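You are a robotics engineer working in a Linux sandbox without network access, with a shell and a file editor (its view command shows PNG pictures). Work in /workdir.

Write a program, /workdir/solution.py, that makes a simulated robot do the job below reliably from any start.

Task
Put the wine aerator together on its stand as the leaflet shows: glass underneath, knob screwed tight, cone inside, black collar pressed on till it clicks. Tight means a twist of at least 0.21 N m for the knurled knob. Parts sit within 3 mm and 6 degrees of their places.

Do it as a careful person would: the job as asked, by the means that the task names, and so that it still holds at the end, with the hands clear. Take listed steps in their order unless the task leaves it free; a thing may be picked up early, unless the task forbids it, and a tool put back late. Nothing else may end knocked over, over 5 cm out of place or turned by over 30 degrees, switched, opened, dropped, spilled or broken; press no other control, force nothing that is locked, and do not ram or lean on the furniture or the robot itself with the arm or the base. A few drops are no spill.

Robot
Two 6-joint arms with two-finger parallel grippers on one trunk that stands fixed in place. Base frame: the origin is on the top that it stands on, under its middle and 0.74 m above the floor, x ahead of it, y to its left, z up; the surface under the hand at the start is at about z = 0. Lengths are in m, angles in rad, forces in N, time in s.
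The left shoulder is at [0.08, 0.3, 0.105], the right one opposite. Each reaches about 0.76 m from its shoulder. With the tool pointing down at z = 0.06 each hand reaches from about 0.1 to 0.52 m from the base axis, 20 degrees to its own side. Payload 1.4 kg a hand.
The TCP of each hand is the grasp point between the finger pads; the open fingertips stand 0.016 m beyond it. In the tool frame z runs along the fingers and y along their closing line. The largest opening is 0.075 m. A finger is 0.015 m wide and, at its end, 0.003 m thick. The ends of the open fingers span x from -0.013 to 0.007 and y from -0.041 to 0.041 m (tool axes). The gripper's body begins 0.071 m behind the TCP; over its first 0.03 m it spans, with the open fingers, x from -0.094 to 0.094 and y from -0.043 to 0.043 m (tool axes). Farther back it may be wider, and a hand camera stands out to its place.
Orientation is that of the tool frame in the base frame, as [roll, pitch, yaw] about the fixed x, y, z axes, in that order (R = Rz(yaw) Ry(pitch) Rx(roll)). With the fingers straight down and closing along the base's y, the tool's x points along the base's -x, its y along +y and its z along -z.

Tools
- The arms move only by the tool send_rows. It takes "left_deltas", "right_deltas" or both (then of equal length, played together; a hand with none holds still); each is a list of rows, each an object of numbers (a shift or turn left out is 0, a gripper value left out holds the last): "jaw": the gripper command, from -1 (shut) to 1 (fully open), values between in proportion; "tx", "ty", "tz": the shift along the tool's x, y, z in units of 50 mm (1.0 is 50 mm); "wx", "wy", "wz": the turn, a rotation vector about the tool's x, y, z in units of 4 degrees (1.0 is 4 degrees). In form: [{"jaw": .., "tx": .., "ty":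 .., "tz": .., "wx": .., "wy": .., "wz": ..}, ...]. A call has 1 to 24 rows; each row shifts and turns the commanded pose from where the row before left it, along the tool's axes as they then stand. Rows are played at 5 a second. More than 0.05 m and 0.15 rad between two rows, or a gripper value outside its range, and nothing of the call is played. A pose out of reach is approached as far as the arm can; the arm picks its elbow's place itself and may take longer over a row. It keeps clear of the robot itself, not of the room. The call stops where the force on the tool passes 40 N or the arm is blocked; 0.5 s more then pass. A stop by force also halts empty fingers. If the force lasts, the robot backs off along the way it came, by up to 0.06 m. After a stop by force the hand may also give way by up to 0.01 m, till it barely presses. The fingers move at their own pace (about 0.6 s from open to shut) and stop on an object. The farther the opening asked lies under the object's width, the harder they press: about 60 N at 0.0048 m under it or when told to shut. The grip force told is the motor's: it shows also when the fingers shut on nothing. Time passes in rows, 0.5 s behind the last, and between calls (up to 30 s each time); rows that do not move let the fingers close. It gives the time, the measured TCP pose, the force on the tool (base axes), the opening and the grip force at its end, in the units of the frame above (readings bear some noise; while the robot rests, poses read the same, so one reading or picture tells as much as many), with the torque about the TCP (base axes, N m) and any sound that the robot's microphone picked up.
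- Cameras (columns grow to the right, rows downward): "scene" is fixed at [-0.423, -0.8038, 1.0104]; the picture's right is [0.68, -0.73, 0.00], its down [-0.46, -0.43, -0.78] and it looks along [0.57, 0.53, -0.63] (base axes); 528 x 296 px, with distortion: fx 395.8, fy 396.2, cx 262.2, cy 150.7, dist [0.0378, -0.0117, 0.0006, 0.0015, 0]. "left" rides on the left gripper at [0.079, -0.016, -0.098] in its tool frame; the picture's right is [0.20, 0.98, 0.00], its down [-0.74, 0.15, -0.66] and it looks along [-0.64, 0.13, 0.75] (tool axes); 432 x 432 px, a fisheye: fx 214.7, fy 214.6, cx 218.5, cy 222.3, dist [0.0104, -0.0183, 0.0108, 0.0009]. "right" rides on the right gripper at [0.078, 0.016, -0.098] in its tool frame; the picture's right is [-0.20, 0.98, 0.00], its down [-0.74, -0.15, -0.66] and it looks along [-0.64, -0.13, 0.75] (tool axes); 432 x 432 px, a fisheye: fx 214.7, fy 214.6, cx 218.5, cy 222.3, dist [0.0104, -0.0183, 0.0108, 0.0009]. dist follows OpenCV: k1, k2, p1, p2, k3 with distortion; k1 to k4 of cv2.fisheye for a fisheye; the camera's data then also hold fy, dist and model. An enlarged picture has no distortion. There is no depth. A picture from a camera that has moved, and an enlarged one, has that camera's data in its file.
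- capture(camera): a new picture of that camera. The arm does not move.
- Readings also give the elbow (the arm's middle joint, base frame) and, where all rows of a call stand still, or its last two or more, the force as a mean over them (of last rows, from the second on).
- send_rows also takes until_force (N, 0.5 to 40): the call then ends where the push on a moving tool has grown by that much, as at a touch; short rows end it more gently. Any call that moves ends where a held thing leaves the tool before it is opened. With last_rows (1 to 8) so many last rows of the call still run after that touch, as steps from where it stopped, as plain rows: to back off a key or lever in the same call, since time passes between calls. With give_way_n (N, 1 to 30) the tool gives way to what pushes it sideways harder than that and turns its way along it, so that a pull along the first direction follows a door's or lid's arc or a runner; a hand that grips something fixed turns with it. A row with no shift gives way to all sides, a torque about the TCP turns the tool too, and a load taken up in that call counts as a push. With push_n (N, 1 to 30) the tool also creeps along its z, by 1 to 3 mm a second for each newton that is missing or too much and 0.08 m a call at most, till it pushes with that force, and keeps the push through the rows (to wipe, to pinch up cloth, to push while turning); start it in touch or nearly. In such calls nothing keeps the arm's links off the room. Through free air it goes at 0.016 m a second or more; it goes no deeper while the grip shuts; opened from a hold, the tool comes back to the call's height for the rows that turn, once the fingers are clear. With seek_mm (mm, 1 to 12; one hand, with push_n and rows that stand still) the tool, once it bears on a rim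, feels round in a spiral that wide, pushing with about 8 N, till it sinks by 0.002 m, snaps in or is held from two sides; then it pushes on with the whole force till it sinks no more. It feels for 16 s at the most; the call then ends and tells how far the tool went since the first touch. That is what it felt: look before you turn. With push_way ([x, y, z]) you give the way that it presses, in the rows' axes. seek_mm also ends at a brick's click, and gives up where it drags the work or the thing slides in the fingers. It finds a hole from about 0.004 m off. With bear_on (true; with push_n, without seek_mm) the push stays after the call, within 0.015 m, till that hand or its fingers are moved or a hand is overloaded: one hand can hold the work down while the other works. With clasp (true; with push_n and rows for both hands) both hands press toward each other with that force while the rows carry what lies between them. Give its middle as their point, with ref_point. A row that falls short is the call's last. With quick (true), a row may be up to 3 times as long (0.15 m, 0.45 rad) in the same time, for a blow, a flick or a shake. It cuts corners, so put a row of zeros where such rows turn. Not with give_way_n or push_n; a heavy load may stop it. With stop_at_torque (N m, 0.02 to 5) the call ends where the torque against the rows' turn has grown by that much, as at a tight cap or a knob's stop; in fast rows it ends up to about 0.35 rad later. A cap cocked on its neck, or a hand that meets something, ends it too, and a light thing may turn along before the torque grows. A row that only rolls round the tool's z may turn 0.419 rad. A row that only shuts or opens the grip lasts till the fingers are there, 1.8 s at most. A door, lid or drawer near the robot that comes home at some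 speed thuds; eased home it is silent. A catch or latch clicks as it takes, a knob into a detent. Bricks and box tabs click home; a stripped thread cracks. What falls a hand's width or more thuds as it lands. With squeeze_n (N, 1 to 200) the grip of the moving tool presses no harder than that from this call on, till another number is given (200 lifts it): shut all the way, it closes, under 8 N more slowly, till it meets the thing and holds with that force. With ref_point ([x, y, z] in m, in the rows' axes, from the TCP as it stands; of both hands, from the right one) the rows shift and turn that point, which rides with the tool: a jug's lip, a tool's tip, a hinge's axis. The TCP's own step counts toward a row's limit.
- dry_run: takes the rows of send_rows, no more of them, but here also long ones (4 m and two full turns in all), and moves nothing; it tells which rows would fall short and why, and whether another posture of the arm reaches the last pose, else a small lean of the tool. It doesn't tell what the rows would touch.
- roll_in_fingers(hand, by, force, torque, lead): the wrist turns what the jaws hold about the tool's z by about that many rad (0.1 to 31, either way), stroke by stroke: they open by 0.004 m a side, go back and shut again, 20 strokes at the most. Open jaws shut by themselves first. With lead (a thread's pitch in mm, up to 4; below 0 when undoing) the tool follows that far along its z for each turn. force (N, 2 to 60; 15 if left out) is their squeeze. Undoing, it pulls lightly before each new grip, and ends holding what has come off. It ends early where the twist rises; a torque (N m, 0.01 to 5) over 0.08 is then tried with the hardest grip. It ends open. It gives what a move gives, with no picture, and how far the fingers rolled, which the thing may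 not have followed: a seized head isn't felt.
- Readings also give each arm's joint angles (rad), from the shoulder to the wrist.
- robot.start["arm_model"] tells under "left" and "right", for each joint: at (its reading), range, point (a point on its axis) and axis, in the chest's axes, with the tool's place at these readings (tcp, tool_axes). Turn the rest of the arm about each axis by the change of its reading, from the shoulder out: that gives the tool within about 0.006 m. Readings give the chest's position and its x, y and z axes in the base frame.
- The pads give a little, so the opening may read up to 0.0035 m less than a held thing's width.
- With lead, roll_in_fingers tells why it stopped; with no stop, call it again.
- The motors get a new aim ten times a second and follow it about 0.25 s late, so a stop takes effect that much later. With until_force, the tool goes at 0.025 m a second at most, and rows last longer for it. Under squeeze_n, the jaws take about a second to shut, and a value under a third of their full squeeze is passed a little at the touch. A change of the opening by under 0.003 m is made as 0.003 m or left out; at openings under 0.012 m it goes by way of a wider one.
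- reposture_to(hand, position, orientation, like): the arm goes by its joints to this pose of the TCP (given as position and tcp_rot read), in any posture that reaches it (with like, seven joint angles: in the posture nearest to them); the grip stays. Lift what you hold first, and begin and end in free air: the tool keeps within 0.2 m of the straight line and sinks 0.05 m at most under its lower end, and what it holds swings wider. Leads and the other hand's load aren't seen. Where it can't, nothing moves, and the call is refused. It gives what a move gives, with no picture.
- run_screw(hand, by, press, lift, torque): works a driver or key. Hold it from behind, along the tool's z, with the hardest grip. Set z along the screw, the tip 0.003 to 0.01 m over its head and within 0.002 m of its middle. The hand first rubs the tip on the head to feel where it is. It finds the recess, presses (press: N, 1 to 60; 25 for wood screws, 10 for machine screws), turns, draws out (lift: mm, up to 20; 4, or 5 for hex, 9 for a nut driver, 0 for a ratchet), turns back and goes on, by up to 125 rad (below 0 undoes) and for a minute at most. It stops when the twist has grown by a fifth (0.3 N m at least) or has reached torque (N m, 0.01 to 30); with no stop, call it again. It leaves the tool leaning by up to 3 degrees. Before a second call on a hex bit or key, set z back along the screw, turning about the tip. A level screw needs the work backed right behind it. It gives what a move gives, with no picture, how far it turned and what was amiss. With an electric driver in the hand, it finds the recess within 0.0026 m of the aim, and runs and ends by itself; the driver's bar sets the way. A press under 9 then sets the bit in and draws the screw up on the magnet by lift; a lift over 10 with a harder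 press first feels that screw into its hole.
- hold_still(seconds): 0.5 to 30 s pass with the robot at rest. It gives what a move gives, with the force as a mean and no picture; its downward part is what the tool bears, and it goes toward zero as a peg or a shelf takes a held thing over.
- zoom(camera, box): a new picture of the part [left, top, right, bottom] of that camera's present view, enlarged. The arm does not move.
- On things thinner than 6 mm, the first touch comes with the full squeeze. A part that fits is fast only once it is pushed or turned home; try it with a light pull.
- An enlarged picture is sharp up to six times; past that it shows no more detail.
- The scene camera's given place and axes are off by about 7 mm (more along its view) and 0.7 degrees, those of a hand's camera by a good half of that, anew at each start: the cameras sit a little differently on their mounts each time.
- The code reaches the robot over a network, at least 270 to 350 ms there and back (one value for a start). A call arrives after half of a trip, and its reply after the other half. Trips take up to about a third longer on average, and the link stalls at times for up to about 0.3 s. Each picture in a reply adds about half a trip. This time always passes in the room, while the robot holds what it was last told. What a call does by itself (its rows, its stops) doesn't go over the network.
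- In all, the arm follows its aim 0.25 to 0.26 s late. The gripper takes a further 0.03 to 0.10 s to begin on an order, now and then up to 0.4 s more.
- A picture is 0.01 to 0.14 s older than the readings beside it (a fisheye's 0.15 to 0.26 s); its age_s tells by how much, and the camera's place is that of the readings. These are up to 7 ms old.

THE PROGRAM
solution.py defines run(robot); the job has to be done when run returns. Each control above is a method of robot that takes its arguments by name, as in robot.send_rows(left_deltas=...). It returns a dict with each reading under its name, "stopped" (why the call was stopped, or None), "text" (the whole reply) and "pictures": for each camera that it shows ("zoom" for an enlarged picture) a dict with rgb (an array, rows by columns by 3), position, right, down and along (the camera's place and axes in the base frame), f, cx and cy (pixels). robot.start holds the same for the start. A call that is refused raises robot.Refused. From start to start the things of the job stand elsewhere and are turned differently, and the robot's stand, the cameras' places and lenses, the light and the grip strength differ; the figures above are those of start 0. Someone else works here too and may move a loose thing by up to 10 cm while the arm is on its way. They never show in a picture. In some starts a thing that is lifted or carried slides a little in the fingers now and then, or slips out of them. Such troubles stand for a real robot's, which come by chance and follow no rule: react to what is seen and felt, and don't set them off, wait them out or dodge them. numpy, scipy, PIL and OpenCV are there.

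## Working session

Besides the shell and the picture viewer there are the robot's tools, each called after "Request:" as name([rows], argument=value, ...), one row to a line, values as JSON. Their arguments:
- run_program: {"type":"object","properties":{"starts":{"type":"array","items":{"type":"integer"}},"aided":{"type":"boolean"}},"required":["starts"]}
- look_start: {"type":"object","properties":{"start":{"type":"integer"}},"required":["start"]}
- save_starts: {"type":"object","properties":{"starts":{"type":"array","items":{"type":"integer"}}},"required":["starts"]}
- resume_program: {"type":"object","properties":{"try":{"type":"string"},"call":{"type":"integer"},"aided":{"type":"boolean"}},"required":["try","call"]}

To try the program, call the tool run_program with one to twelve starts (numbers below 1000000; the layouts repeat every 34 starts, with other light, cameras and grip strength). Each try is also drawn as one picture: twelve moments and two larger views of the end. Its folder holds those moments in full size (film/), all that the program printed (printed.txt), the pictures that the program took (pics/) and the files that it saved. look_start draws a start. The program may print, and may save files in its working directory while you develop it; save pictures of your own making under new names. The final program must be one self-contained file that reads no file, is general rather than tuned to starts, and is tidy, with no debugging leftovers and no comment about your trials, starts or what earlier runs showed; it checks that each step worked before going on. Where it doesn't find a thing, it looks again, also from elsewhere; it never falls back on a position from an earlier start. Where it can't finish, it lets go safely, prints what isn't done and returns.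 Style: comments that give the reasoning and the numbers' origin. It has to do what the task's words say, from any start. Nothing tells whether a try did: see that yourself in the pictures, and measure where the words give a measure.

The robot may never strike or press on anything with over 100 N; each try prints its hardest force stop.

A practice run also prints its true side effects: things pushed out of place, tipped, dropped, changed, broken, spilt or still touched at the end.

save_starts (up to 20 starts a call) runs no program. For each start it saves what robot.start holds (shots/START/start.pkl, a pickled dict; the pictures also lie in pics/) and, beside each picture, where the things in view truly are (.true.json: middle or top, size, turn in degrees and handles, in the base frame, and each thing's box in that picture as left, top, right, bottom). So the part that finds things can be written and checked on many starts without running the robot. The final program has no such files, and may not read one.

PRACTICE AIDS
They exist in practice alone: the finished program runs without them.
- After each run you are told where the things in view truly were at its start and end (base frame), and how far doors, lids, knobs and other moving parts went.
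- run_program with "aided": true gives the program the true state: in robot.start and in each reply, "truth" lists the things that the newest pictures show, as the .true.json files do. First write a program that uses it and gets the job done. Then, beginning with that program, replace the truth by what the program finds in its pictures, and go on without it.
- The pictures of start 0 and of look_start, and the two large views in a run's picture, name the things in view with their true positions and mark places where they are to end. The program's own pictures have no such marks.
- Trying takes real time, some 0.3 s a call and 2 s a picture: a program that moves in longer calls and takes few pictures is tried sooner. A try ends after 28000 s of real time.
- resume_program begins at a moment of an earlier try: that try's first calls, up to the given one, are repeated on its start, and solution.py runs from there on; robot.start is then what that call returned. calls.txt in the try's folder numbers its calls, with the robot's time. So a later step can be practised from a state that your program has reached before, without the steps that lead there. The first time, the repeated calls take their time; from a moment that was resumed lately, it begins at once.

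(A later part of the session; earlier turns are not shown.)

```bash
cd /workdir && cat src/kin.py src/cam.py src/shape.py src/parts.py
```

```text
import contextlib
import copy
import dataclasses
import functools
import itertools

import cv2
import numpy as np
from scipy.sparse.csgraph import dijkstra
from scipy.spatial import ConvexHull
from scipy.spatial.transform import Rotation

UP = np.array([0.0, 0.0, 1.0])

def unit(v):
    v = np.asarray(v, float)
    return v / np.maximum(np.linalg.norm(v, axis=-1, keepdims=True), 1e-12)

def rot(v):
    return Rotation.from_rotvec(v).as_matrix()

def rotvec(R):
    return Rotation.from_matrix(R).as_rotvec()

def pose(R=np.eye(3), p=(0, 0, 0)):
    R, p = np.asarray(R, float), np.asarray(p, float)
    T = np.zeros(np.broadcast_shapes(R.shape[:-2], p.shape[:-1]) + (4, 4))
    T[..., :3, :3], T[..., :3, 3], T[..., 3, 3] = R, p, 1
    return T

def inv(T):
    Rt = np.swapaxes(T[..., :3, :3], -1, -2)
    return pose(Rt, -(Rt @ T[..., :3, 3:])[..., 0])

def apply(T, P):
    return np.asarray(P) @ np.swapaxes(T[..., :3, :3], -1, -2) + (T[:3, 3] if T.ndim == 2 else T[..., None, :3, 3])

def turn(axis, a):
    a = np.asarray(a, float)
    i, j = (axis + 1) % 3, (axis + 2) % 3
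    T = np.zeros(a.shape + (4, 4))
    T[..., axis, axis] = T[..., 3, 3] = 1
    T[..., i, i] = T[..., j, j] = np.cos(a)
    T[..., j, i] = np.sin(a)
    T[..., i, j] = -np.sin(a)
    return T

def shift(x=0.0, y=0.0, z=0.0):
    return pose(p=(x, y, z))

SIDE = {"left": 1, "right": -1}
OTHER = {"left": "right", "right": "left"}
UPPER, FORE, FORE_UP, WRIST = 0.264, 0.245, 0.06, 0.0739
TCP_OFF = np.array([0.044, 0.0, 0.1662])
Q_LOW = np.array([-2.583, -1.536, 0.035, -1.536, -1.536, -2.059])
Q_HIGH = np.array([3.019, 2.059, 3.054, 1.536, 1.536, 2.059])

def links(hand, q):
    q = np.asarray(q, float)
    s = SIDE[hand]
    a = shift(0.06, 0.3 * s, 0.105) @ turn(2, -s * q[..., 0]) @ shift(0.02) @ turn(1, q[..., 1])
    b = a @ shift(z=UPPER) @ turn(1, q[..., 2])
    c = b @ shift(-FORE_UP, 0, FORE) @ turn(1, q[..., 3])
    d = c @ shift(z=WRIST) @ turn(0, -s * q[..., 4])
    e = d @ turn(2, -s * q[..., 5]) @ pose(p=TCP_OFF)
    return a, b, c, d, e

def fk(hand, q):
    return links(hand, q)[-1]

def ik(hand, T):
    s = SIDE[hand]
    R = T[..., :3, :3]
    w = T[..., :3, 3] - R @ TCP_OFF - [0.06, 0.3 * s, 0.105]
    yaw = np.arctan2(w[..., 1], w[..., 0])
    R = turn(2, -yaw)[..., :3, :3] @ R
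    side = -np.arcsin(np.clip(R[..., 1, 2], -1, 1))
    pitch = np.arctan2(R[..., 0, 2], R[..., 2, 2]) % (2 * np.pi)
    roll = np.arctan2(R[..., 1, 0], R[..., 1, 1])
    r = np.hypot(w[..., 0], w[..., 1]) - 0.02 - WRIST * np.sin(pitch)
    z = w[..., 2] - WRIST * np.cos(pitch)
    fore = np.hypot(FORE, FORE_UP)
    c = (r * r + z * z - UPPER ** 2 - fore ** 2) / (2 * UPPER * fore)
    bend = np.arccos(np.clip(c, -1, 0.98))
    q1 = np.arctan2(r, z) - np.arctan2(fore * np.sin(bend), UPPER + fore * np.cos(bend))
    q2 = bend + np.arctan2(FORE_UP, FORE)
    q = np.stack([-s * yaw, q1, q2, pitch - q1 - q2, -s * side, -s * roll], -1)
    margin = np.minimum(q - Q_LOW, Q_HIGH - q).min(-1)
    return q, np.minimum(margin, np.where(c < 0.98, bend - 0.35, 0.83 - c))

def read_pose(r, hand):
    return pose(Rotation.from_euler("xyz", r[hand + "_tcp_rot"]).as_matrix(), r[hand + "_position"])

def read_joints(r, hand):
    return np.array(r[hand + "_joint angles"])[[0, 1, 3, 4, 5, 6]] - [0, 0, 0, 0, np.pi / 2, 0]

def skew(p):
    return np.cross(np.eye(3), p)

def joint_twists(hand, q):
    a, b, c, d, _ = links(hand, q)
    s = SIDE[hand]
    axes = np.array([-s * UP, a[:3, 1], b[:3, 1], c[:3, 1], -s * d[:3, 0], -s * d[:3, 2]])
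    points = np.array([[0.06, 0.3 * s, 0], a[:3, 3], b[:3, 3], c[:3, 3], d[:3, 3], d[:3, 3]])
    return np.c_[np.cross(points, axes), axes].T

def own_twists(T):
    R = T[:3, :3]
    return np.block([[R, skew(T[:3, 3]) @ R], [np.zeros((3, 3)), R]])

def about(p):
    return np.block([[np.eye(3), -skew(p)], [np.zeros((3, 3)), np.eye(3)]])

def between(A, B):
    return np.r_[B[:3, 3] - A[:3, 3], rotvec(B[:3, :3] @ A[:3, :3].T)]

def line(A, B, step, angle=0.1):
    d = between(A, B)
    n = int(max(1, np.ceil(np.linalg.norm(d[:3]) / step), np.ceil(np.linalg.norm(d[3:]) / angle)))
    u = np.arange(1, n + 1)[:, None] / n
    return pose(rot(u * d[3:]) @ A[:3, :3], A[:3, 3] + u * d[:3])

class View:
    def __init__(self, pic):
        self.rgb = pic["rgb"]
        self.T = pose(Rotation.from_matrix(np.array([pic["right"], pic["down"], pic["along"]]).T).as_matrix(), pic["position"])
        self.f = np.array([pic["f"], pic.get("fy", pic["f"])])
        self.c = np.array([pic["cx"], pic["cy"]])
        self.model = pic.get("model")
        self.dist = pic.get("dist")
        self.size = np.array(self.rgb.shape[1::-1])

    def pixels(self, P):
        x, y, z = P[..., 0], P[..., 1], P[..., 2]
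        if self.model == "fisheye":
            k, r = self.dist, np.hypot(x, y) + 1e-12
            t = np.minimum(np.arctan2(r, z), 1.5)
            s = t * (1 + t * t * (k[0] + t * t * (k[1] + t * t * (k[2] + t * t * k[3])))) / r
            x, y = x * s, y * s
        else:
            z = np.maximum(z, 1e-3)
            x, y = x / z, y / z
            if self.model == "radial":
                k, r2 = self.dist, np.minimum(x * x + y * y, 2.0)
                s = 1 + r2 * (k[0] + r2 * (k[1] + r2 * k[4]))
                x, y = x * s + 2 * k[2] * x * y + k[3] * (r2 + 2 * x * x), y * s + k[2] * (r2 + 2 * y * y) + 2 * k[3] * x * y
        return np.stack([x * float(self.f[0]) + float(self.c[0]), y * float(self.f[1]) + float(self.c[1])], -1)

    def project(self, P):
        return self.pixels((np.asarray(P) - self.T[:3, 3]) @ self.T[:3, :3])

    def box(self, P):
        """The pixel box to enlarge so as to see the points P. A fisheye's enlargement spans the box's straightened corners."""
        C = (P - self.T[:3, 3]) @ self.T[:3, :3]
        flat = np.clip(C[:, :2] / np.maximum(C[:, 2:], 0.01), -1.5, 1.5)
        middle = (flat.min(0) + flat.max(0)) / 2
        half = self.size / self.f * max((np.ptp(flat, axis=0) * self.f / self.size).max(), 1 / 6) / 2
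        if half.max() > 0.8:
            return None
        t, o = np.linspace(-1, 1, 9), np.ones(9)
        left, top, right, bottom = (self.pixels(np.c_[middle + half * np.c_[x, y], o]) for x, y in ((-o, t), (t, -o), (o, t), (t, o)))
        low = np.clip([left[:, 0].max(), top[:, 1].max()], 0, self.size - 24)
        high = np.clip([right[:, 0].min(), bottom[:, 1].min()], low + 24, self.size)
        return [*low.tolist(), *high.tolist()]

def edge_points(a, b, step, weight):
    n = max(1, int(round(np.linalg.norm(b - a) / step)))
    t = (np.arange(n)[:, None] + 0.5) / n
    return np.c_[a + t * (b - a), np.tile(unit(b - a), (n, 1)), np.full(n, weight)]


class Lathe:
    CELL = 0.00025

    def __init__(self, profile, at=(0, 0, 0), box=None):
        p = np.array([(*v, 1)[:3] for v in profile], float)
        self.rz, self.weight = p[:, :2] / 1000, p[:, 2]
        self.at = np.array(at) / 1000
        self.box = None if box is None else np.array(box) / 1000
        self.table = None

    def raster(self):
        self.cell = max(self.CELL, np.ptp(self.rz, axis=0).max() / 800)
        self.low, self.high = np.array([0, self.rz[:, 1].min() - 0.002]), self.rz.max(0) + 0.002
        grid = np.stack(np.meshgrid(*[np.arange(a, b + self.cell, self.cell) for a, b in zip(self.low, self.high)], indexing="ij"), -1)
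        poly = np.where((self.rz[:, :1] == 0) & (np.arange(2) == 0), -1.0, self.rz)
        poly = np.array([q for a, b, c in zip(self.rz, poly, np.roll(self.rz, 1, 0)) for q in ((a,) if a[0] else (b, a) if c[0] == 0 else (a, b))])
        dist, inside = np.full(grid.shape[:2], np.inf), np.zeros(grid.shape[:2], bool)
        for a, b in zip(poly, np.roll(poly, -1, 0)):
            t = np.clip((grid - a) @ (b - a) / max((b - a) @ (b - a), 1e-12), 0, 1)
            dist = np.minimum(dist, np.linalg.norm(grid - a - t[..., None] * (b - a), axis=-1))
            if a[1] != b[1]:
                cut = a[0] + (grid[..., 1] - a[1]) * (b[0] - a[0]) / (b[1] - a[1])
                inside ^= ((a[1] > grid[..., 1]) != (b[1] > grid[..., 1])) & (grid[..., 0] < cut)
        self.table = np.where(inside, -dist, dist).astype(np.float32)

    def distance(self, P):
        if self.table is None:
            self.raster()
        x, y, z = P[..., 0] - self.at[0], P[..., 1] - self.at[1], P[..., 2] - self.at[2]
        r = np.hypot(x, y) if self.box is None else np.maximum(np.maximum(abs(x) - self.box[0], abs(y) - self.box[1]), 0)
        rc, zc = np.minimum(r, self.high[0]), np.clip(z, self.low[1], self.high[1])
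        d = self.table[(rc / self.cell + 0.5).astype(int), ((zc - self.low[1]) / self.cell + 0.5).astype(int)]
        out = np.hypot(r - rc, z - zc)
        return np.where(out > 0, np.hypot(d, out), d)

    def edges(self, eye, step):
        """Points, directions and weights of the creases and, seen from eye, the outlines."""
        out = []

        def corners(r, z):
            return np.c_[np.array([[1, 1], [-1, 1], [-1, -1], [1, -1]]) * (self.box + r), np.full(4, z)]

        x, y, height = eye - self.at
        for (r, z), w, (r2, z2), w2 in zip(self.rz, self.weight, np.roll(self.rz, -1, 0), np.roll(self.weight, -1)):
            if r == 0:
                continue
            if self.box is not None:
                c = corners(r, z)
                for a, b, e in zip(c, np.roll(c, -1, 0), corners(r2, z2)):
                    if w:
                        out.append(edge_points(a, b, step, w))
                    if r2 and abs(z2 - z) > 0.0045:
                        out.append(edge_points(a, e, step, max(w, w2)))
                continue
            if w:
                t = np.linspace(0, 2 * np.pi, max(8, int(2 * np.pi * r / step)), endpoint=False)
                o = np.ones_like(t)
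                out.append(np.c_[r * np.cos(t), r * np.sin(t), z * o, -np.sin(t), np.cos(t), 0 * o, w * o])
            if z2 > z + 0.0035:
                c = (r + (r2 - r) / (z2 - z) * (height - z)) / max(np.hypot(x, y), 1e-6)
                for t in np.arctan2(y, x) + np.array([-1, 1]) * np.arccos(np.clip(c, -1, 1)):
                    way = np.array([np.cos(t), np.sin(t), 0])
                    out.append(edge_points(r * way + z * UP, r2 * way + z2 * UP, step, float(abs(c) < 1)))
        out = np.vstack(out)
        out[:, :3] += self.at
        return out

    def corners(self):
        r = self.rz[:, 0].max() + (np.zeros(2) if self.box is None else self.box)
        return self.at + np.array([[-r[0], -r[1], self.rz[:, 1].min()], [r[0], r[1], self.rz[:, 1].max()]])


class Shape:
    def __init__(self, *solids, clear=False):
        self.solids, self.clear = solids, clear
        c = np.vstack([s.corners() for s in solids])
        self.low, self.high = c.min(0), c.max(0)
        self.middle, self.radius = (self.low + self.high) / 2, np.linalg.norm(self.high - self.low) / 2

    def distance(self, P):
        return np.min([s.distance(P) for s in self.solids], 0)

    def edges(self, eye, step):
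        return np.vstack([s.edges(eye, step) for s in self.solids])

    def hides(self, P, eye, slack=-0.0003):
        """Which points lie behind this shape, by marching along the rays to the eye."""
        hidden = np.zeros(len(P), bool)
        way = unit(eye - P)
        mid = ((self.middle - P) * way).sum(1)
        half = np.sqrt(np.maximum((self.radius + 0.005) ** 2 - ((self.middle - P) ** 2).sum(1) + mid ** 2, 0))
        t, end = np.maximum(mid - half, 0), np.minimum(mid + half, np.linalg.norm(eye - P, axis=1))
        live = np.nonzero(t < end)[0]
        while len(live):
            steps = t[live, None] + np.arange(6) * 0.0012
            d = self.distance(P[live, None] + steps[..., None] * way[live, None])
            hidden[live] = (d < slack).any(1)
            t[live] = steps[:, -1] + np.maximum(d[:, -1] - slack, 0.0012)
            live = live[~hidden[live] & (t[live] < end[live])]
        return hidden

    def skin(self):
        """Some points that span the surface."""
        P = self.edges(np.array([1.0, 0, 0]), 0.004)[:, :3]
        picked = [0]
        gap = np.linalg.norm(P - P[0], axis=1)
        while len(picked) < 40:
            picked.append(gap.argmax())
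            gap = np.minimum(gap, np.linalg.norm(P - P[picked[-1]], axis=1))
        return P[picked]

PARTS = {
    "base": Shape(
        Lathe([(0, 3), (55, 3), (55, 19.2), (54.2, 20), (0, 20)], box=(35, 0)),
        Lathe([(10.3, 20), (16, 20), (16, 60), (12.5, 60), (10.3, 57.8)], at=(-50, 0, 0), box=(0, 0)),
        Lathe([(30.6, 20), (35, 20), (35, 26), (32.5, 26), (30.6, 23.8)], at=(40, 0, 0))),
    "dish": Shape(Lathe([(0, 0), (28.5, 0), (30, 1.5), (30, 17), (27.5, 17), (26, 15.5), (26, 4), (0, 4)])),
    "glass": Shape(Lathe([(0, 0), (23.2, 0), (25.9, 74), (24, 74, 0), (21.5, 6, 0), (0, 6)]), clear=True),
    "column": Shape(
        Lathe([(0, 0), (8.6, 0), (10, 1.4), (10, 130), (7, 130), (7, 144), (5.8, 145), (0, 145)], box=(0, 0)),
        Lathe([(0, 145), (4, 145), (4, 157.8), (3, 159), (0, 159)])),
    "arm": Shape(
        Lathe([(8.7, 0), (17, 0), (17, 16.4), (8.7, 16.4), (7.2, 15), (7.2, 1.6)], box=(0, 0)),
        Lathe([(0, 0), (11.9, 0), (11.9, 15.3), (0, 15.3)], at=(42, 0, 0), box=(15, 0)),
        Lathe([(15.1, 0), (25.6, 0), (25.6, 16.4), (17.1, 16.4), (15.1, 14.5)], at=(90, 0, 0))),
    "knob": Shape(Lathe([(0, 0), (11, 0), (11, 6), (16, 6), (16, 19.5), (14, 22), (0, 22)])),
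    "body": Shape(Lathe([(0, 0), (14, 0), (14.8, 1), (14.8, 49.7), (23, 49.7), (23, 86), (21, 86), (19, 84), (19, 54.5), (0, 54.5)])),
    "cone": Shape(Lathe([(0, 0), (15.6, 0), (18, 2.4), (18, 4), (6, 14), (6, 43), (4, 45), (0, 45)])),
    "collar": Shape(Lathe([(25.4, 0), (28, 0), (28, 44), (27.2, 44), (25, 42), (25, 20), (19, 16), (19, 8), (23.3, 8), (23.3, 2.7)])),
    "sieve": Shape(Lathe([(0, 0), (20.6, 0), (24.6, 5), (24.6, 11.9), (28.3, 11.9), (28.3, 23), (23.6, 23), (21.5, 21), (21.5, 5.6), (0, 5.6)])),
}
```

```bash
cd /workdir && cat src/body.py src/spec.py src/fit.py src/belief.py
```

```text
class Hull:
    """A convex solid given by its corners in mm, with those of its edges that show well."""

    def __init__(self, points, lines=()):
        self.points, self.lines = np.array(points) / 1000, np.array(lines).reshape(-1, 2, 3) / 1000
        self.planes = np.unique(ConvexHull(self.points).equations.round(6), axis=0)

    def distance(self, P):
        return (P @ self.planes[:, :3].T + self.planes[:, 3]).max(-1)

    def edges(self, eye, step):
        return np.vstack([np.zeros((0, 7))] + [edge_points(a, b, step, 1) for a, b in self.lines])

    def corners(self):
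        return np.array([self.points.min(0), self.points.max(0)])


class Balls:
    """A rough stand-in for a part of the robot."""
    clear = False

    def __init__(self, centres, radii):
        self.centres, self.radii = centres, radii

    def distance(self, P):
        square = (P * P).sum(-1)[..., None] - 2 * P @ self.centres.T + (self.centres ** 2).sum(1)
        return (np.sqrt(np.maximum(square, 0)) - self.radii).min(-1)

    def hides(self, P, eye, slack):
        way, to = unit(P - eye), self.centres - eye
        along = way @ to.T
        near = (to * to).sum(1) - along ** 2 < (self.radii + slack) ** 2
        return (near & (along > 0) & (along < np.linalg.norm(P - eye, axis=1)[:, None])).any(1)


def chain(a, b, n):
    return np.linspace(a, b, n) / 1000


# A finger in tool axes, y counted from its inner face: a wedge for the tip and one for the root.
TIP = [(5.4, 0, 16), (6.8, 2.4, 16), (-4.3, 0, 16), (-4.3, 2.4, 16), (7.2, 0.4, -15), (8, 7.3, -15), (-30.7, 0.8, -15), (-30.7, 5, -15)]
ROOT = TIP[4:] + [(7, 2.9, -50), (7.7, 22.3, -50), (-62, 2, -41), (-62, 12, -45), (-92, 2, -48), (-92, 22, -66), (7, 22, -66), (7, 2, -66), (-92, 2, -66)]
FINGER_EDGES = [((5.4, -0.1, 16), (7.2, 0.4, -15)), ((7.2, 0.4, -15), (7, 2.9, -50)), ((6.8, 2.4, 16), (7.4, 4.6, 0)),
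                ((7.4, 4.6, 0), (8, 7.3, -15)), ((8, 7.3, -15), (7.7, 22.3, -50)), ((-4.3, -0.4, 16), (-42, 1.3, -28.2)),
                ((5.4, -0.1, 16), (6.8, 2.4, 16)), ((5.4, -0.1, 16), (-4.3, -0.4, 16))]
PALM = [(x, y, z) for x in (-94, 7) for y in (-43, 43) for z in (-66, -101)]


@functools.lru_cache(64)
def gripper(opening_mm, clear=False):
    def placed(points, side):
        return (np.array(points) + [0, opening_mm / 2, 0]) * [1, side, 1]

    tips = [Hull(placed(TIP, side), placed(FINGER_EDGES, side)) for side in (1, -1)]
    return Shape(*tips, *[Hull(placed(ROOT, side)) for side in (1, -1)], Hull(PALM), clear=clear)


def balls(*groups):
    """Rows of x, y, z, radius, and the air that is to be left round the ball."""
    return np.vstack([np.c_[points, np.full(len(points), r / 1000), np.full(len(points), air / 1000)] for points, r, air in groups])


FINGER_BALLS = balls((chain((4.5, 1.5, 14.5), (-3, 1.5, 14.5), 2), 1.8, 1.5),
                     (chain((4.5, 2.5, 7), (4, 4, -15), 4), 3.3, 1.5), (chain((-8, 2, 7), (-27, 3, -15), 4), 2.8, 1.5),
                     (chain((1, 7, -26), (-2, 12, -55), 3), 9, 3), (chain((-35, 5, -28), (-83, 12, -57), 5), 9, 4),
                     (chain((-25, 10, -45), (-55, 12, -57), 2), 12, 3))
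HAND_BALLS = balls(*[(chain((-8, y, -83), (-78, y, -83), 4), 20, 6) for y in (-27, 0, 27)],
                   (chain((-44, 0, -110), (-44, 0, -200), 4), 35, 10), (chain((0, 0, -118), (55, 0, -112), 3), 16, 6))
CAMERA_BALL = {hand: balls((chain((83, -20 * s, -108), (0, 0, 0), 1), 20, 8)) for hand, s in SIDE.items()}
UPPER_BALLS = balls((chain((0, 0, 90), (0, 0, 264), 5), 42, 15))
FORE_BALLS = balls((chain((-60, 0, 40), (-60, 0, 245), 6), 36, 15))
WRIST_BALLS = balls((chain((-50, 0, 74), (0, 0, 74), 2), 36, 12))
FOOT_BALLS = {hand: balls((chain((60, 300 * s, 15), (60, 300 * s, 55), 2), 45, 0), (chain((80, 300 * s, 105), (0, 0, 0), 1), 52, 0))
              for hand, s in SIDE.items()}
MAST_BALLS = balls((chain((0, 0, 10), (0, 0, 45), 2), 58, 0), (chain((0, 0, 80), (-135, 0, 540), 16), 28, 0),
                   (chain((-135, 0, 570), (-135, 0, 680), 4), 30, 0), (chain((-80, -30, 700), (-80, 30, 700), 2), 60, 0))


def arm_balls(hand, q, opening, load=None):
    """Centres, radii and wanted air of the balls that cover an arm; load holds more of them in tool axes."""
    a, b, c, _, e = links(hand, q)
    finger = FINGER_BALLS + [0, opening / 2, 0, 0, 0]
    tool = np.vstack([finger, finger * [1, -1, 1, 1, 1], HAND_BALLS, CAMERA_BALL[hand]] + ([] if load is None else [load]))
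    groups = ((a, UPPER_BALLS), (b, FORE_BALLS), (c, WRIST_BALLS), (e, tool))
    table = np.vstack([g for _, g in groups])
    return np.concatenate([apply(T, g[:, :3]) for T, g in groups], -2), table[:, 3], table[:, 4]

BOARD = [(-210, -96.5, 0), (210, -96.5, 0), (210, 38, 265), (-210, 38, 265)]
SHAPES = {**PARTS, "leaflet": Shape(Hull(BOARD + [(-210, 96.5, 0), (210, 96.5, 0)], list(zip(BOARD, np.roll(BOARD, 1, 0)))))}

PLAY, DRIFT = 0.002, 0.004


@dataclasses.dataclass
class Step:
    """How a part is held and where it goes; lengths in mm."""
    on: str            # the part that takes it
    seat: tuple        # its place in that part's frame
    depth: float       # how far above the seat it is clear of that part
    bites: list        # where the pads go: the point between them, the part's width there, and turns about its axis in degrees
    pad: float         # how far beyond the TCP such a point lies
    squeeze: float     # N
    ways: int = 0      # in how many turns about its axis it looks the same; 0 for a round one
    free: float = 0    # how much of the depth it only passes round a thin stud or stem


STEPS = {
    "dish": Step("base", (40, 0, 20), 6, [((0, 0, 15), 60, [0])], 10, 30),
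    "glass": Step("dish", (0, 0, 4), 13, [((0, 0, 48), 49.6, [0])], 2, 20),
    "column": Step("base", (-50, 0, 20), 43.3, [((0, 0, 90), 20, [0]), ((0, 0, 115), 20, [0])], 11, 60, 4),
    "arm": Step("column", (0, 0, 130), 29, [((0, 0, 12), 34, [0, 180]), ((35, 0, 11.5), 23.8, [0, 180]),
                                            ((90, 0, 12), 51.2, [-40, -20, 0, 20, 40, 140, 160, 180, 200, 220])], 10, 50, 1, 14.2),
    "knob": Step("column", (0, 0, 153), 6, [((0, 0, 14), 32, [0])], 9, 40),
    "body": Step("arm", (90, 0, -33.8), 50.2, [((0, 0, 70), 46, [0])], 4, 40),
    "cone": Step("body", (0, 0, 54), 32, [((0, 0, 39), 12, [0])], 9, 20),
    "collar": Step("body", (0, 0, 78.5), 20.5, [((0, 0, 24), 56.2, [0])], 2, 60, 0, 13),
    "sieve": Step("collar", (0, 0, 32.1), 11.9, [((0, 0, 21), 56.6, [0])], 10, 30),
}
KNOB_HOME, PITCH = 0.1463, 0.00125
TIGHT = 0.38
PRESS = 32
STIFFNESS = np.array([80, 80, 80, 10, 10, 7])
STAND_OFF = 0.075
GOOD_FIT = 0.18
MOUNT = {"left": pose(rot([-0.5997, -0.488, 1.3037]), [0.0786, -0.0163, -0.0973]),
         "right": pose(rot([-0.515, -0.6325, 1.6898]), [0.0787, 0.0163, -0.0985])}
HOVER = 0.018


def seat_of(name):
    return shift(*np.array(STEPS[name].seat) / 1000)


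def play_of(name, mm, degrees):
    """A covariance for a part's pose; a round part's turn about its axis means nothing and is left alone."""
    return spread(mm, degrees * np.array([1, 1, name not in STEPS or STEPS[name].ways > 0]))


def resting(name, tilts):
    """Poses in which a thing lies on the table, tipped about its y axis by these degrees, with its middle over the origin."""
    shape = SHAPES[name]
    poses = turn(1, -np.radians(tilts)) @ pose(p=-shape.middle)
    lowest = apply(poses, shape.edges(np.array([1.0, 0, 0]), 0.002)[:, :3])[..., 2].min(1)
    return pose(p=-lowest[:, None] * UP) @ poses


RESTS = {name: resting(name, tilts) for name, tilts in {
    "dish": [0, 180], "glass": [0, 88], "column": [90, 0], "arm": [0, 180], "knob": [0, 180, 90], "body": [0, 80.5, 180],
    "cone": [0, 107], "collar": [0, 90, 180], "sieve": [0, 180]}.items()}
RESTS.update({"base": np.eye(4)[None], "leaflet": np.eye(4)[None]})


def on_table(T, mm, degrees, lift=0.3):
    """A covariance, in its own axes, for a thing at pose T that may have slid and turned on the table."""
    R = np.kron(np.eye(2), T[:3, :3])
    return R.T @ spread([mm, mm, lift], [lift, lift, degrees]) @ R

def soft_picture(view):
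    if not hasattr(view, "soft"):
        a = np.sqrt(view.rgb.astype(np.float32) + 12)
        a = a @ np.float32([[1 / 3, 0.8, 0.4], [1 / 3, 0, -0.8], [1 / 3, -0.8, 0.4]])
        a[..., 0], a[..., 1:] = cv2.GaussianBlur(a[..., 0], (0, 0), 0.7), cv2.GaussianBlur(a[..., 1:], (0, 0), 1.2)
        view.soft = a
        view.gy, view.gx = np.gradient(a, axis=(0, 1))
        view.grain = max(0.012, float(np.percentile(np.linalg.norm(view.gx, axis=2)[view.rgb.max(2) > 25], 50)))
    return view.soft


def outline(view, shape, T, others=(), px=4.0):
    """The edge points of a shape at pose T that the view can see."""
    eye = apply(inv(T), view.T[:3, 3])
    E = shape.edges(eye, px * np.linalg.norm(eye - shape.middle) / view.f[0])
    u = view.project(apply(T, E[:, :3]))
    E = E[(E[:, 6] > 0) & (u > 3).all(1) & (u < view.size - 4).all(1)]
    if not shape.clear:
        E = E[~shape.hides(E[:, :3], eye)]
    for other, To, slack in others:
        if not other.clear:
            back = inv(To)
            E = E[~other.hides(apply(back @ T, E[:, :3]), apply(back, view.T[:3, 3]), slack)]
    return E


def in_picture(view, T, E):
    P = apply(T, E[:, :3])
    u = view.project(P)
    t = unit(view.project(P + 1e-4 * E[:, 3:6] @ T[:3, :3].T) - u)
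    return P, u, t[:, ::-1] * [-1, 1]


def contrast(view, u, n, offsets):
    """How strongly the picture changes across the edge at each offset, from 0 to 1."""
    soft_picture(view)
    at = (u[:, None, None] + offsets[:, None, None] * n[:, None, None] + np.array([-1.5, 0, 1.5])[:, None] * (n[:, ::-1] * [-1, 1])[:, None, None])
    at = at.astype(np.float32).reshape(len(u), -1, 2)
    gx, gy = (cv2.remap(g, at, None, cv2.INTER_LINEAR).reshape(len(u), -1, 3, 3).mean(2) for g in (view.gx, view.gy))
    nx, ny = n[:, 0, None, None], n[:, 1, None, None]
    across, along = np.linalg.norm(gx * nx + gy * ny, axis=2), np.linalg.norm(gx * ny - gy * nx, axis=2)
    return across, np.maximum(across - along, 0) ** 2 / (across ** 2 + (3 * view.grain) ** 2)


def nearest_edges(view, u, n, reach):
    s = np.arange(-reach - 1, reach + 1.01, 0.5)
    g, sure = contrast(view, u, n, s)
    a, b, c = g[:, :-2], g[:, 1:-1], g[:, 2:]
    score = np.where((b >= a) & (b > c), sure[:, 1:-1], 0)
    k = (score * np.exp(-(s[1:-1] / reach) ** 2)).argmax(1)
    i = np.arange(len(u))
    a, b, c = a[i, k], b[i, k], c[i, k]
    return s[k + 1] + 0.25 * np.clip((a - c) / np.minimum(a - 2 * b + c, -1e-9), -1, 1), score[i, k]


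def nudge(T, x, centre):
    R = rot(x[3:])
    return pose(R, centre + x[:3] - R @ centre) @ T


def pixel_slopes(view, P, u, n, origin):
    """By how many pixels each edge point moves across its edge for a shift, and a turn about the origin."""
    J = ((view.project(P + 1e-5 * np.eye(3)[:, None]) - u) * n).sum(-1).T / 1e-5
    return np.c_[J, np.cross(P - origin, J)]


def refine(view, E, T, info, reaches=(4, 3, 2, 1.5, 1.5), T0=None):
    T0 = T if T0 is None else T0
    for reach in reaches:
        P, u, n = in_picture(view, T, E)
        d, w = nearest_edges(view, u, n, reach)
        J, off = pixel_slopes(view, P, u, n, T[:3, 3]), between(T0, T)
        x = np.zeros(6)
        for scale in (reach / 2, reach / 3, reach / 3):
            k = w * E[:, 6] / (1 + ((d - J @ x) / scale) ** 2) ** 2
            H = (J.T * k) @ J / 4
            x = np.linalg.solve(H + info, (J.T * k) @ d / 4 - info @ off)
        T = nudge(T, x, T[:3, 3])
    return T, H, float(k.sum() / E[:, 6].sum())


def edge_maps(view, blur):
    """For twelve directions, how much more like an edge each pixel is than its surroundings."""
    if not hasattr(view, "maps"):
        soft_picture(view)
        sharp = []
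        for a in np.arange(12) * np.pi / 12:
            c, s = np.float32(np.cos(a)), np.float32(np.sin(a))
            smear = np.zeros((7, 7), np.float32)
            for t in np.linspace(-2.4, 2.4, 9):
                smear[int(round(3 + t * c)), int(round(3 - t * s))] += 1 / 9
            across, along = (np.sqrt(cv2.transform(cv2.filter2D(g, -1, smear) ** 2, np.ones((1, 3))))
                             for g in (view.gx * c + view.gy * s, view.gx * s - view.gy * c))
            sharp.append(np.maximum(across - along, 0) ** 2 / (across ** 2 + np.float32(2.5 * view.grain) ** 2))
        view.maps = {0: sharp}
    if blur not in view.maps:
        maps = np.array([cv2.GaussianBlur(m, (0, 0), blur) - 0.7 * cv2.blur(m, (int(6 * blur + 10) | 1,) * 2) for m in view.maps[0]])
        maps[:, [0, -1]] = maps[:, :, [0, -1]] = 0
        view.maps[blur] = maps * np.float32(np.hypot(blur, 1.5) / 2)
    return view.maps[blur]


def edge_scores(view, E, poses, blur):
    """How well an outline lies on the picture's edges at each of many poses."""
    maps, out = edge_maps(view, blur), []
    E = E.astype(np.float32)
    for i in range(0, len(poses), 500):
        T = (inv(view.T) @ poses[i:i + 500]).astype(np.float32)
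        u = view.pixels(apply(T, E[:, :3]))
        t = view.pixels(apply(T, E[:, :3] + 0.001 * E[:, 3:6])) - u
        way = np.rint(np.arctan2(t[..., 0], -t[..., 1]) * (12 / np.pi)).astype(int) % 12
        x, y = (np.clip(u[..., k] + 0.5, 0, view.size[k] - 1).astype(int) for k in (0, 1))
        out.append(maps[way, y, x] @ E[:, 6] / E[:, 6].sum())
    return np.concatenate(out)


def nudged(T, X):
    return pose(rot(X[:, 3:]) @ T[:3, :3], T[:3, 3] + X[:, :3])


def search(view, E, T0, cov, keep=5):
    """Likely poses: draw many, keep the best that differ, and draw round those again on sharper maps."""
    E = E[np.linspace(0, len(E) - 1, min(len(E), 110)).astype(int)]
    J = pixel_slopes(view, *in_picture(view, T0, E), T0[:3, 3])
    metric, info = J.T @ J / len(J), np.linalg.inv(cov)
    rng = np.random.default_rng(0)
    scatter = np.sqrt(np.trace(metric @ cov))
    blur = float(np.clip(2 ** np.round(np.log2(scatter / 3.5)), 1, 16))
    X = rng.multivariate_normal(np.zeros(6), 2 * cov, int(np.clip(600 * scatter, 600, 9000)), check_valid="ignore")
    X[0] = 0
    while True:
        score = edge_scores(view, E, nudged(T0, X), blur) - 0.0015 * ((X @ info) * X).sum(1)
        best = []
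        for _ in range(keep if blur == 1 else 16):
            best.append(X[score.argmax()])
            score[(((X - best[-1]) @ metric) * (X - best[-1])).sum(1) < (1.3 * blur) ** 2] = -9
        if blur == 1:
            return nudged(T0, np.array(best))
        steps = rng.multivariate_normal(np.zeros(6), np.linalg.inv(info + metric / (0.45 * blur) ** 2), 200, check_valid="ignore")
        steps[0] = 0
        X = (np.array(best)[:, None] + steps).reshape(-1, 6)
        blur /= 2


def locate(view, shape, T0, cov, others=()):
    """Fit a shape whose pose is T0 with covariance cov (shift, then turn about its origin)."""
    E = outline(view, shape, T0, others)
    if len(E) < 20:
        return T0, np.zeros((6, 6)), 0.0
    info = np.linalg.inv(cov)
    fits = [refine(view, E, T, info, (4, 3, 2, 1.5), T0) for T in (T0, *search(view, E, T0, cov))]
    T = max(fits, key=lambda fit: fit[2] - 0.002 * between(T0, fit[0]) @ info @ between(T0, fit[0]))[0]
    E = outline(view, shape, T, others, 3.0)
    if len(E) < 20:
        return T0, np.zeros((6, 6)), 0.0
    return refine(view, E, T, info, (3, 2, 1.5, 1.5), T0)


def fit_floor(view, P, origin):
    """The error that a fit keeps however many edge points it has, from the model's dimensions and the edges' blur."""
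    middle = P.mean(0)
    ray = middle - view.T[:3, 3]
    far, size = np.linalg.norm(ray), np.sqrt(((P - middle) ** 2).sum(1).mean())
    side = 0.00012 + 0.25 * far / view.f[0]
    cov = np.diag([side ** 2] * 3 + [(0.7 * side / size) ** 2] * 3)
    cov[:3, :3] += np.outer(ray, ray) * (0.5 * side / size) ** 2
    A = about(origin - middle)
    return A @ cov @ A.T

def spread(mm, degrees):
    """A covariance of shifts and turns from their standard deviations, one or three of each."""
    return np.diag(np.r_[np.broadcast_to(mm, 3) / 1000, np.radians(np.broadcast_to(degrees, 3))] ** 2)


class Belief:
    """One Kalman filter over all that is uncertain: the cameras' mounts, the arms' joints and the things.

    Each frame has a pose in its parent (None is the table) and six error states; an arm has six for its
    joints' offsets and six for their play. As all share one covariance, an error that is common to a held
    part and its seat drops out of the move between them."""

    def __init__(self):
        names = ["scene camera", *SHAPES] + [hand + kind for hand in SIDE for kind in (" camera", " offset", " play")]
        self.slot = {name: slice(6 * i, 6 * i + 6) for i, name in enumerate(names)}
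        self.P = np.zeros((6 * len(names),) * 2)
        self.parent, self.local, self.joints = {}, {}, {}
        self.error = {hand + kind: np.zeros(6) for hand in SIDE for kind in (" offset", " play")}
        for hand in SIDE:
            self.loosen(hand + " offset", np.diag([0.03] * 5 + [0.05]) ** 2)
            self.loosen(hand + " play", np.eye(6) * PLAY ** 2)

    def loosen(self, name, cov):
        self.P[self.slot[name], self.slot[name]] += cov

    def put(self, name, parent, T, cov):
        self.parent[name], self.local[name] = parent, T
        self.P[self.slot[name]] = self.P[:, self.slot[name]] = 0
        self.loosen(name, cov)

    def forget(self, name):
        self.parent.pop(name, None)
        self.local.pop(name, None)

    def correction(self, hand):
        return self.error[hand + " offset"] + self.error[hand + " play"]

    def frame(self, name):
        """A frame's pose, and the twists by which it moves with each state."""
        if name is None or name in SIDE:
            J = np.zeros((6, len(self.P)))
            if name is None:
                return np.eye(4), J
            q = self.joints[name] + self.correction(name)
            J[:, self.slot[name + " offset"]] = J[:, self.slot[name + " play"]] = joint_twists(name, q)
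            return fk(name, q), J
        T, J = self.frame(self.parent[name])
        T = T @ self.local[name]
        J[:, self.slot[name]] += own_twists(T)
        return T, J

    def pose(self, name):
        return self.frame(name)[0]

    def seen_from(self, name, other):
        """A frame's pose, and its shift and turn against another frame for each state."""
        T, J = self.frame(name)
        return T, about(T[:3, 3]) @ (J - self.frame(other)[1])

    def doubt(self, name, other):
        D = self.seen_from(name, other)[1]
        return D @ self.P @ D.T

    def hand_over(self, name, parent, cov):
        """Let a frame ride on another parent from now on."""
        (T, J), (Tp, Jp) = self.frame(name), self.frame(parent)
        F = np.eye(len(self.P))
        F[self.slot[name]] = np.linalg.solve(own_twists(T), J - Jp)
        self.P = F @ self.P @ F.T
        self.parent[name], self.local[name] = parent, inv(Tp) @ T
        self.loosen(name, cov)

    def moved(self, hand, q):
        """Take new joint readings. The play is drawn anew as a joint turns; sag makes the offsets drift."""
        travel = abs(q - self.joints.get(hand, q))
        self.joints[hand] = q
        s, keep = self.slot[hand + " play"], np.exp(-np.maximum(travel - 0.001, 0) / 0.08)
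        self.error[hand + " play"] *= keep
        self.P[s] *= keep[:, None]
        self.P[:, s] *= keep
        self.loosen(hand + " play", np.diag(1 - keep ** 2) * PLAY ** 2)
        self.loosen(hand + " offset", np.eye(6) * DRIFT ** 2 * min(np.linalg.norm(travel), 1))

    def relax(self, hand, size=PLAY):
        """Draw the play anew: under load the links give way beyond what the motors read, and spring back after."""
        self.error[hand + " play"][:] = 0
        s = self.slot[hand + " play"]
        self.P[s] = self.P[:, s] = 0
        self.loosen(hand + " play", np.eye(6) * size ** 2)

    def root(self, name):
        """The thing on the table or in a hand that this one rides on."""
        return self.root(self.parent[name]) if self.parent[name] in SHAPES else name

    def learn(self, D, H, g):
        """Take a measurement of D x in information form: its cost is x' D' H D x / 2 - g' D x."""
        K = self.P @ D.T @ np.linalg.inv(np.eye(len(H)) + H @ D @ self.P @ D.T)
        x = K @ g
        self.P -= K @ H @ D @ self.P
        self.P = (self.P + self.P.T) / 2
        for name, s in self.slot.items():
            if name in self.error:
                self.error[name] += x[s]
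            elif name in self.local:
                self.local[name] = self.local[name] @ pose(rot(x[s][3:]), x[s][:3])
```

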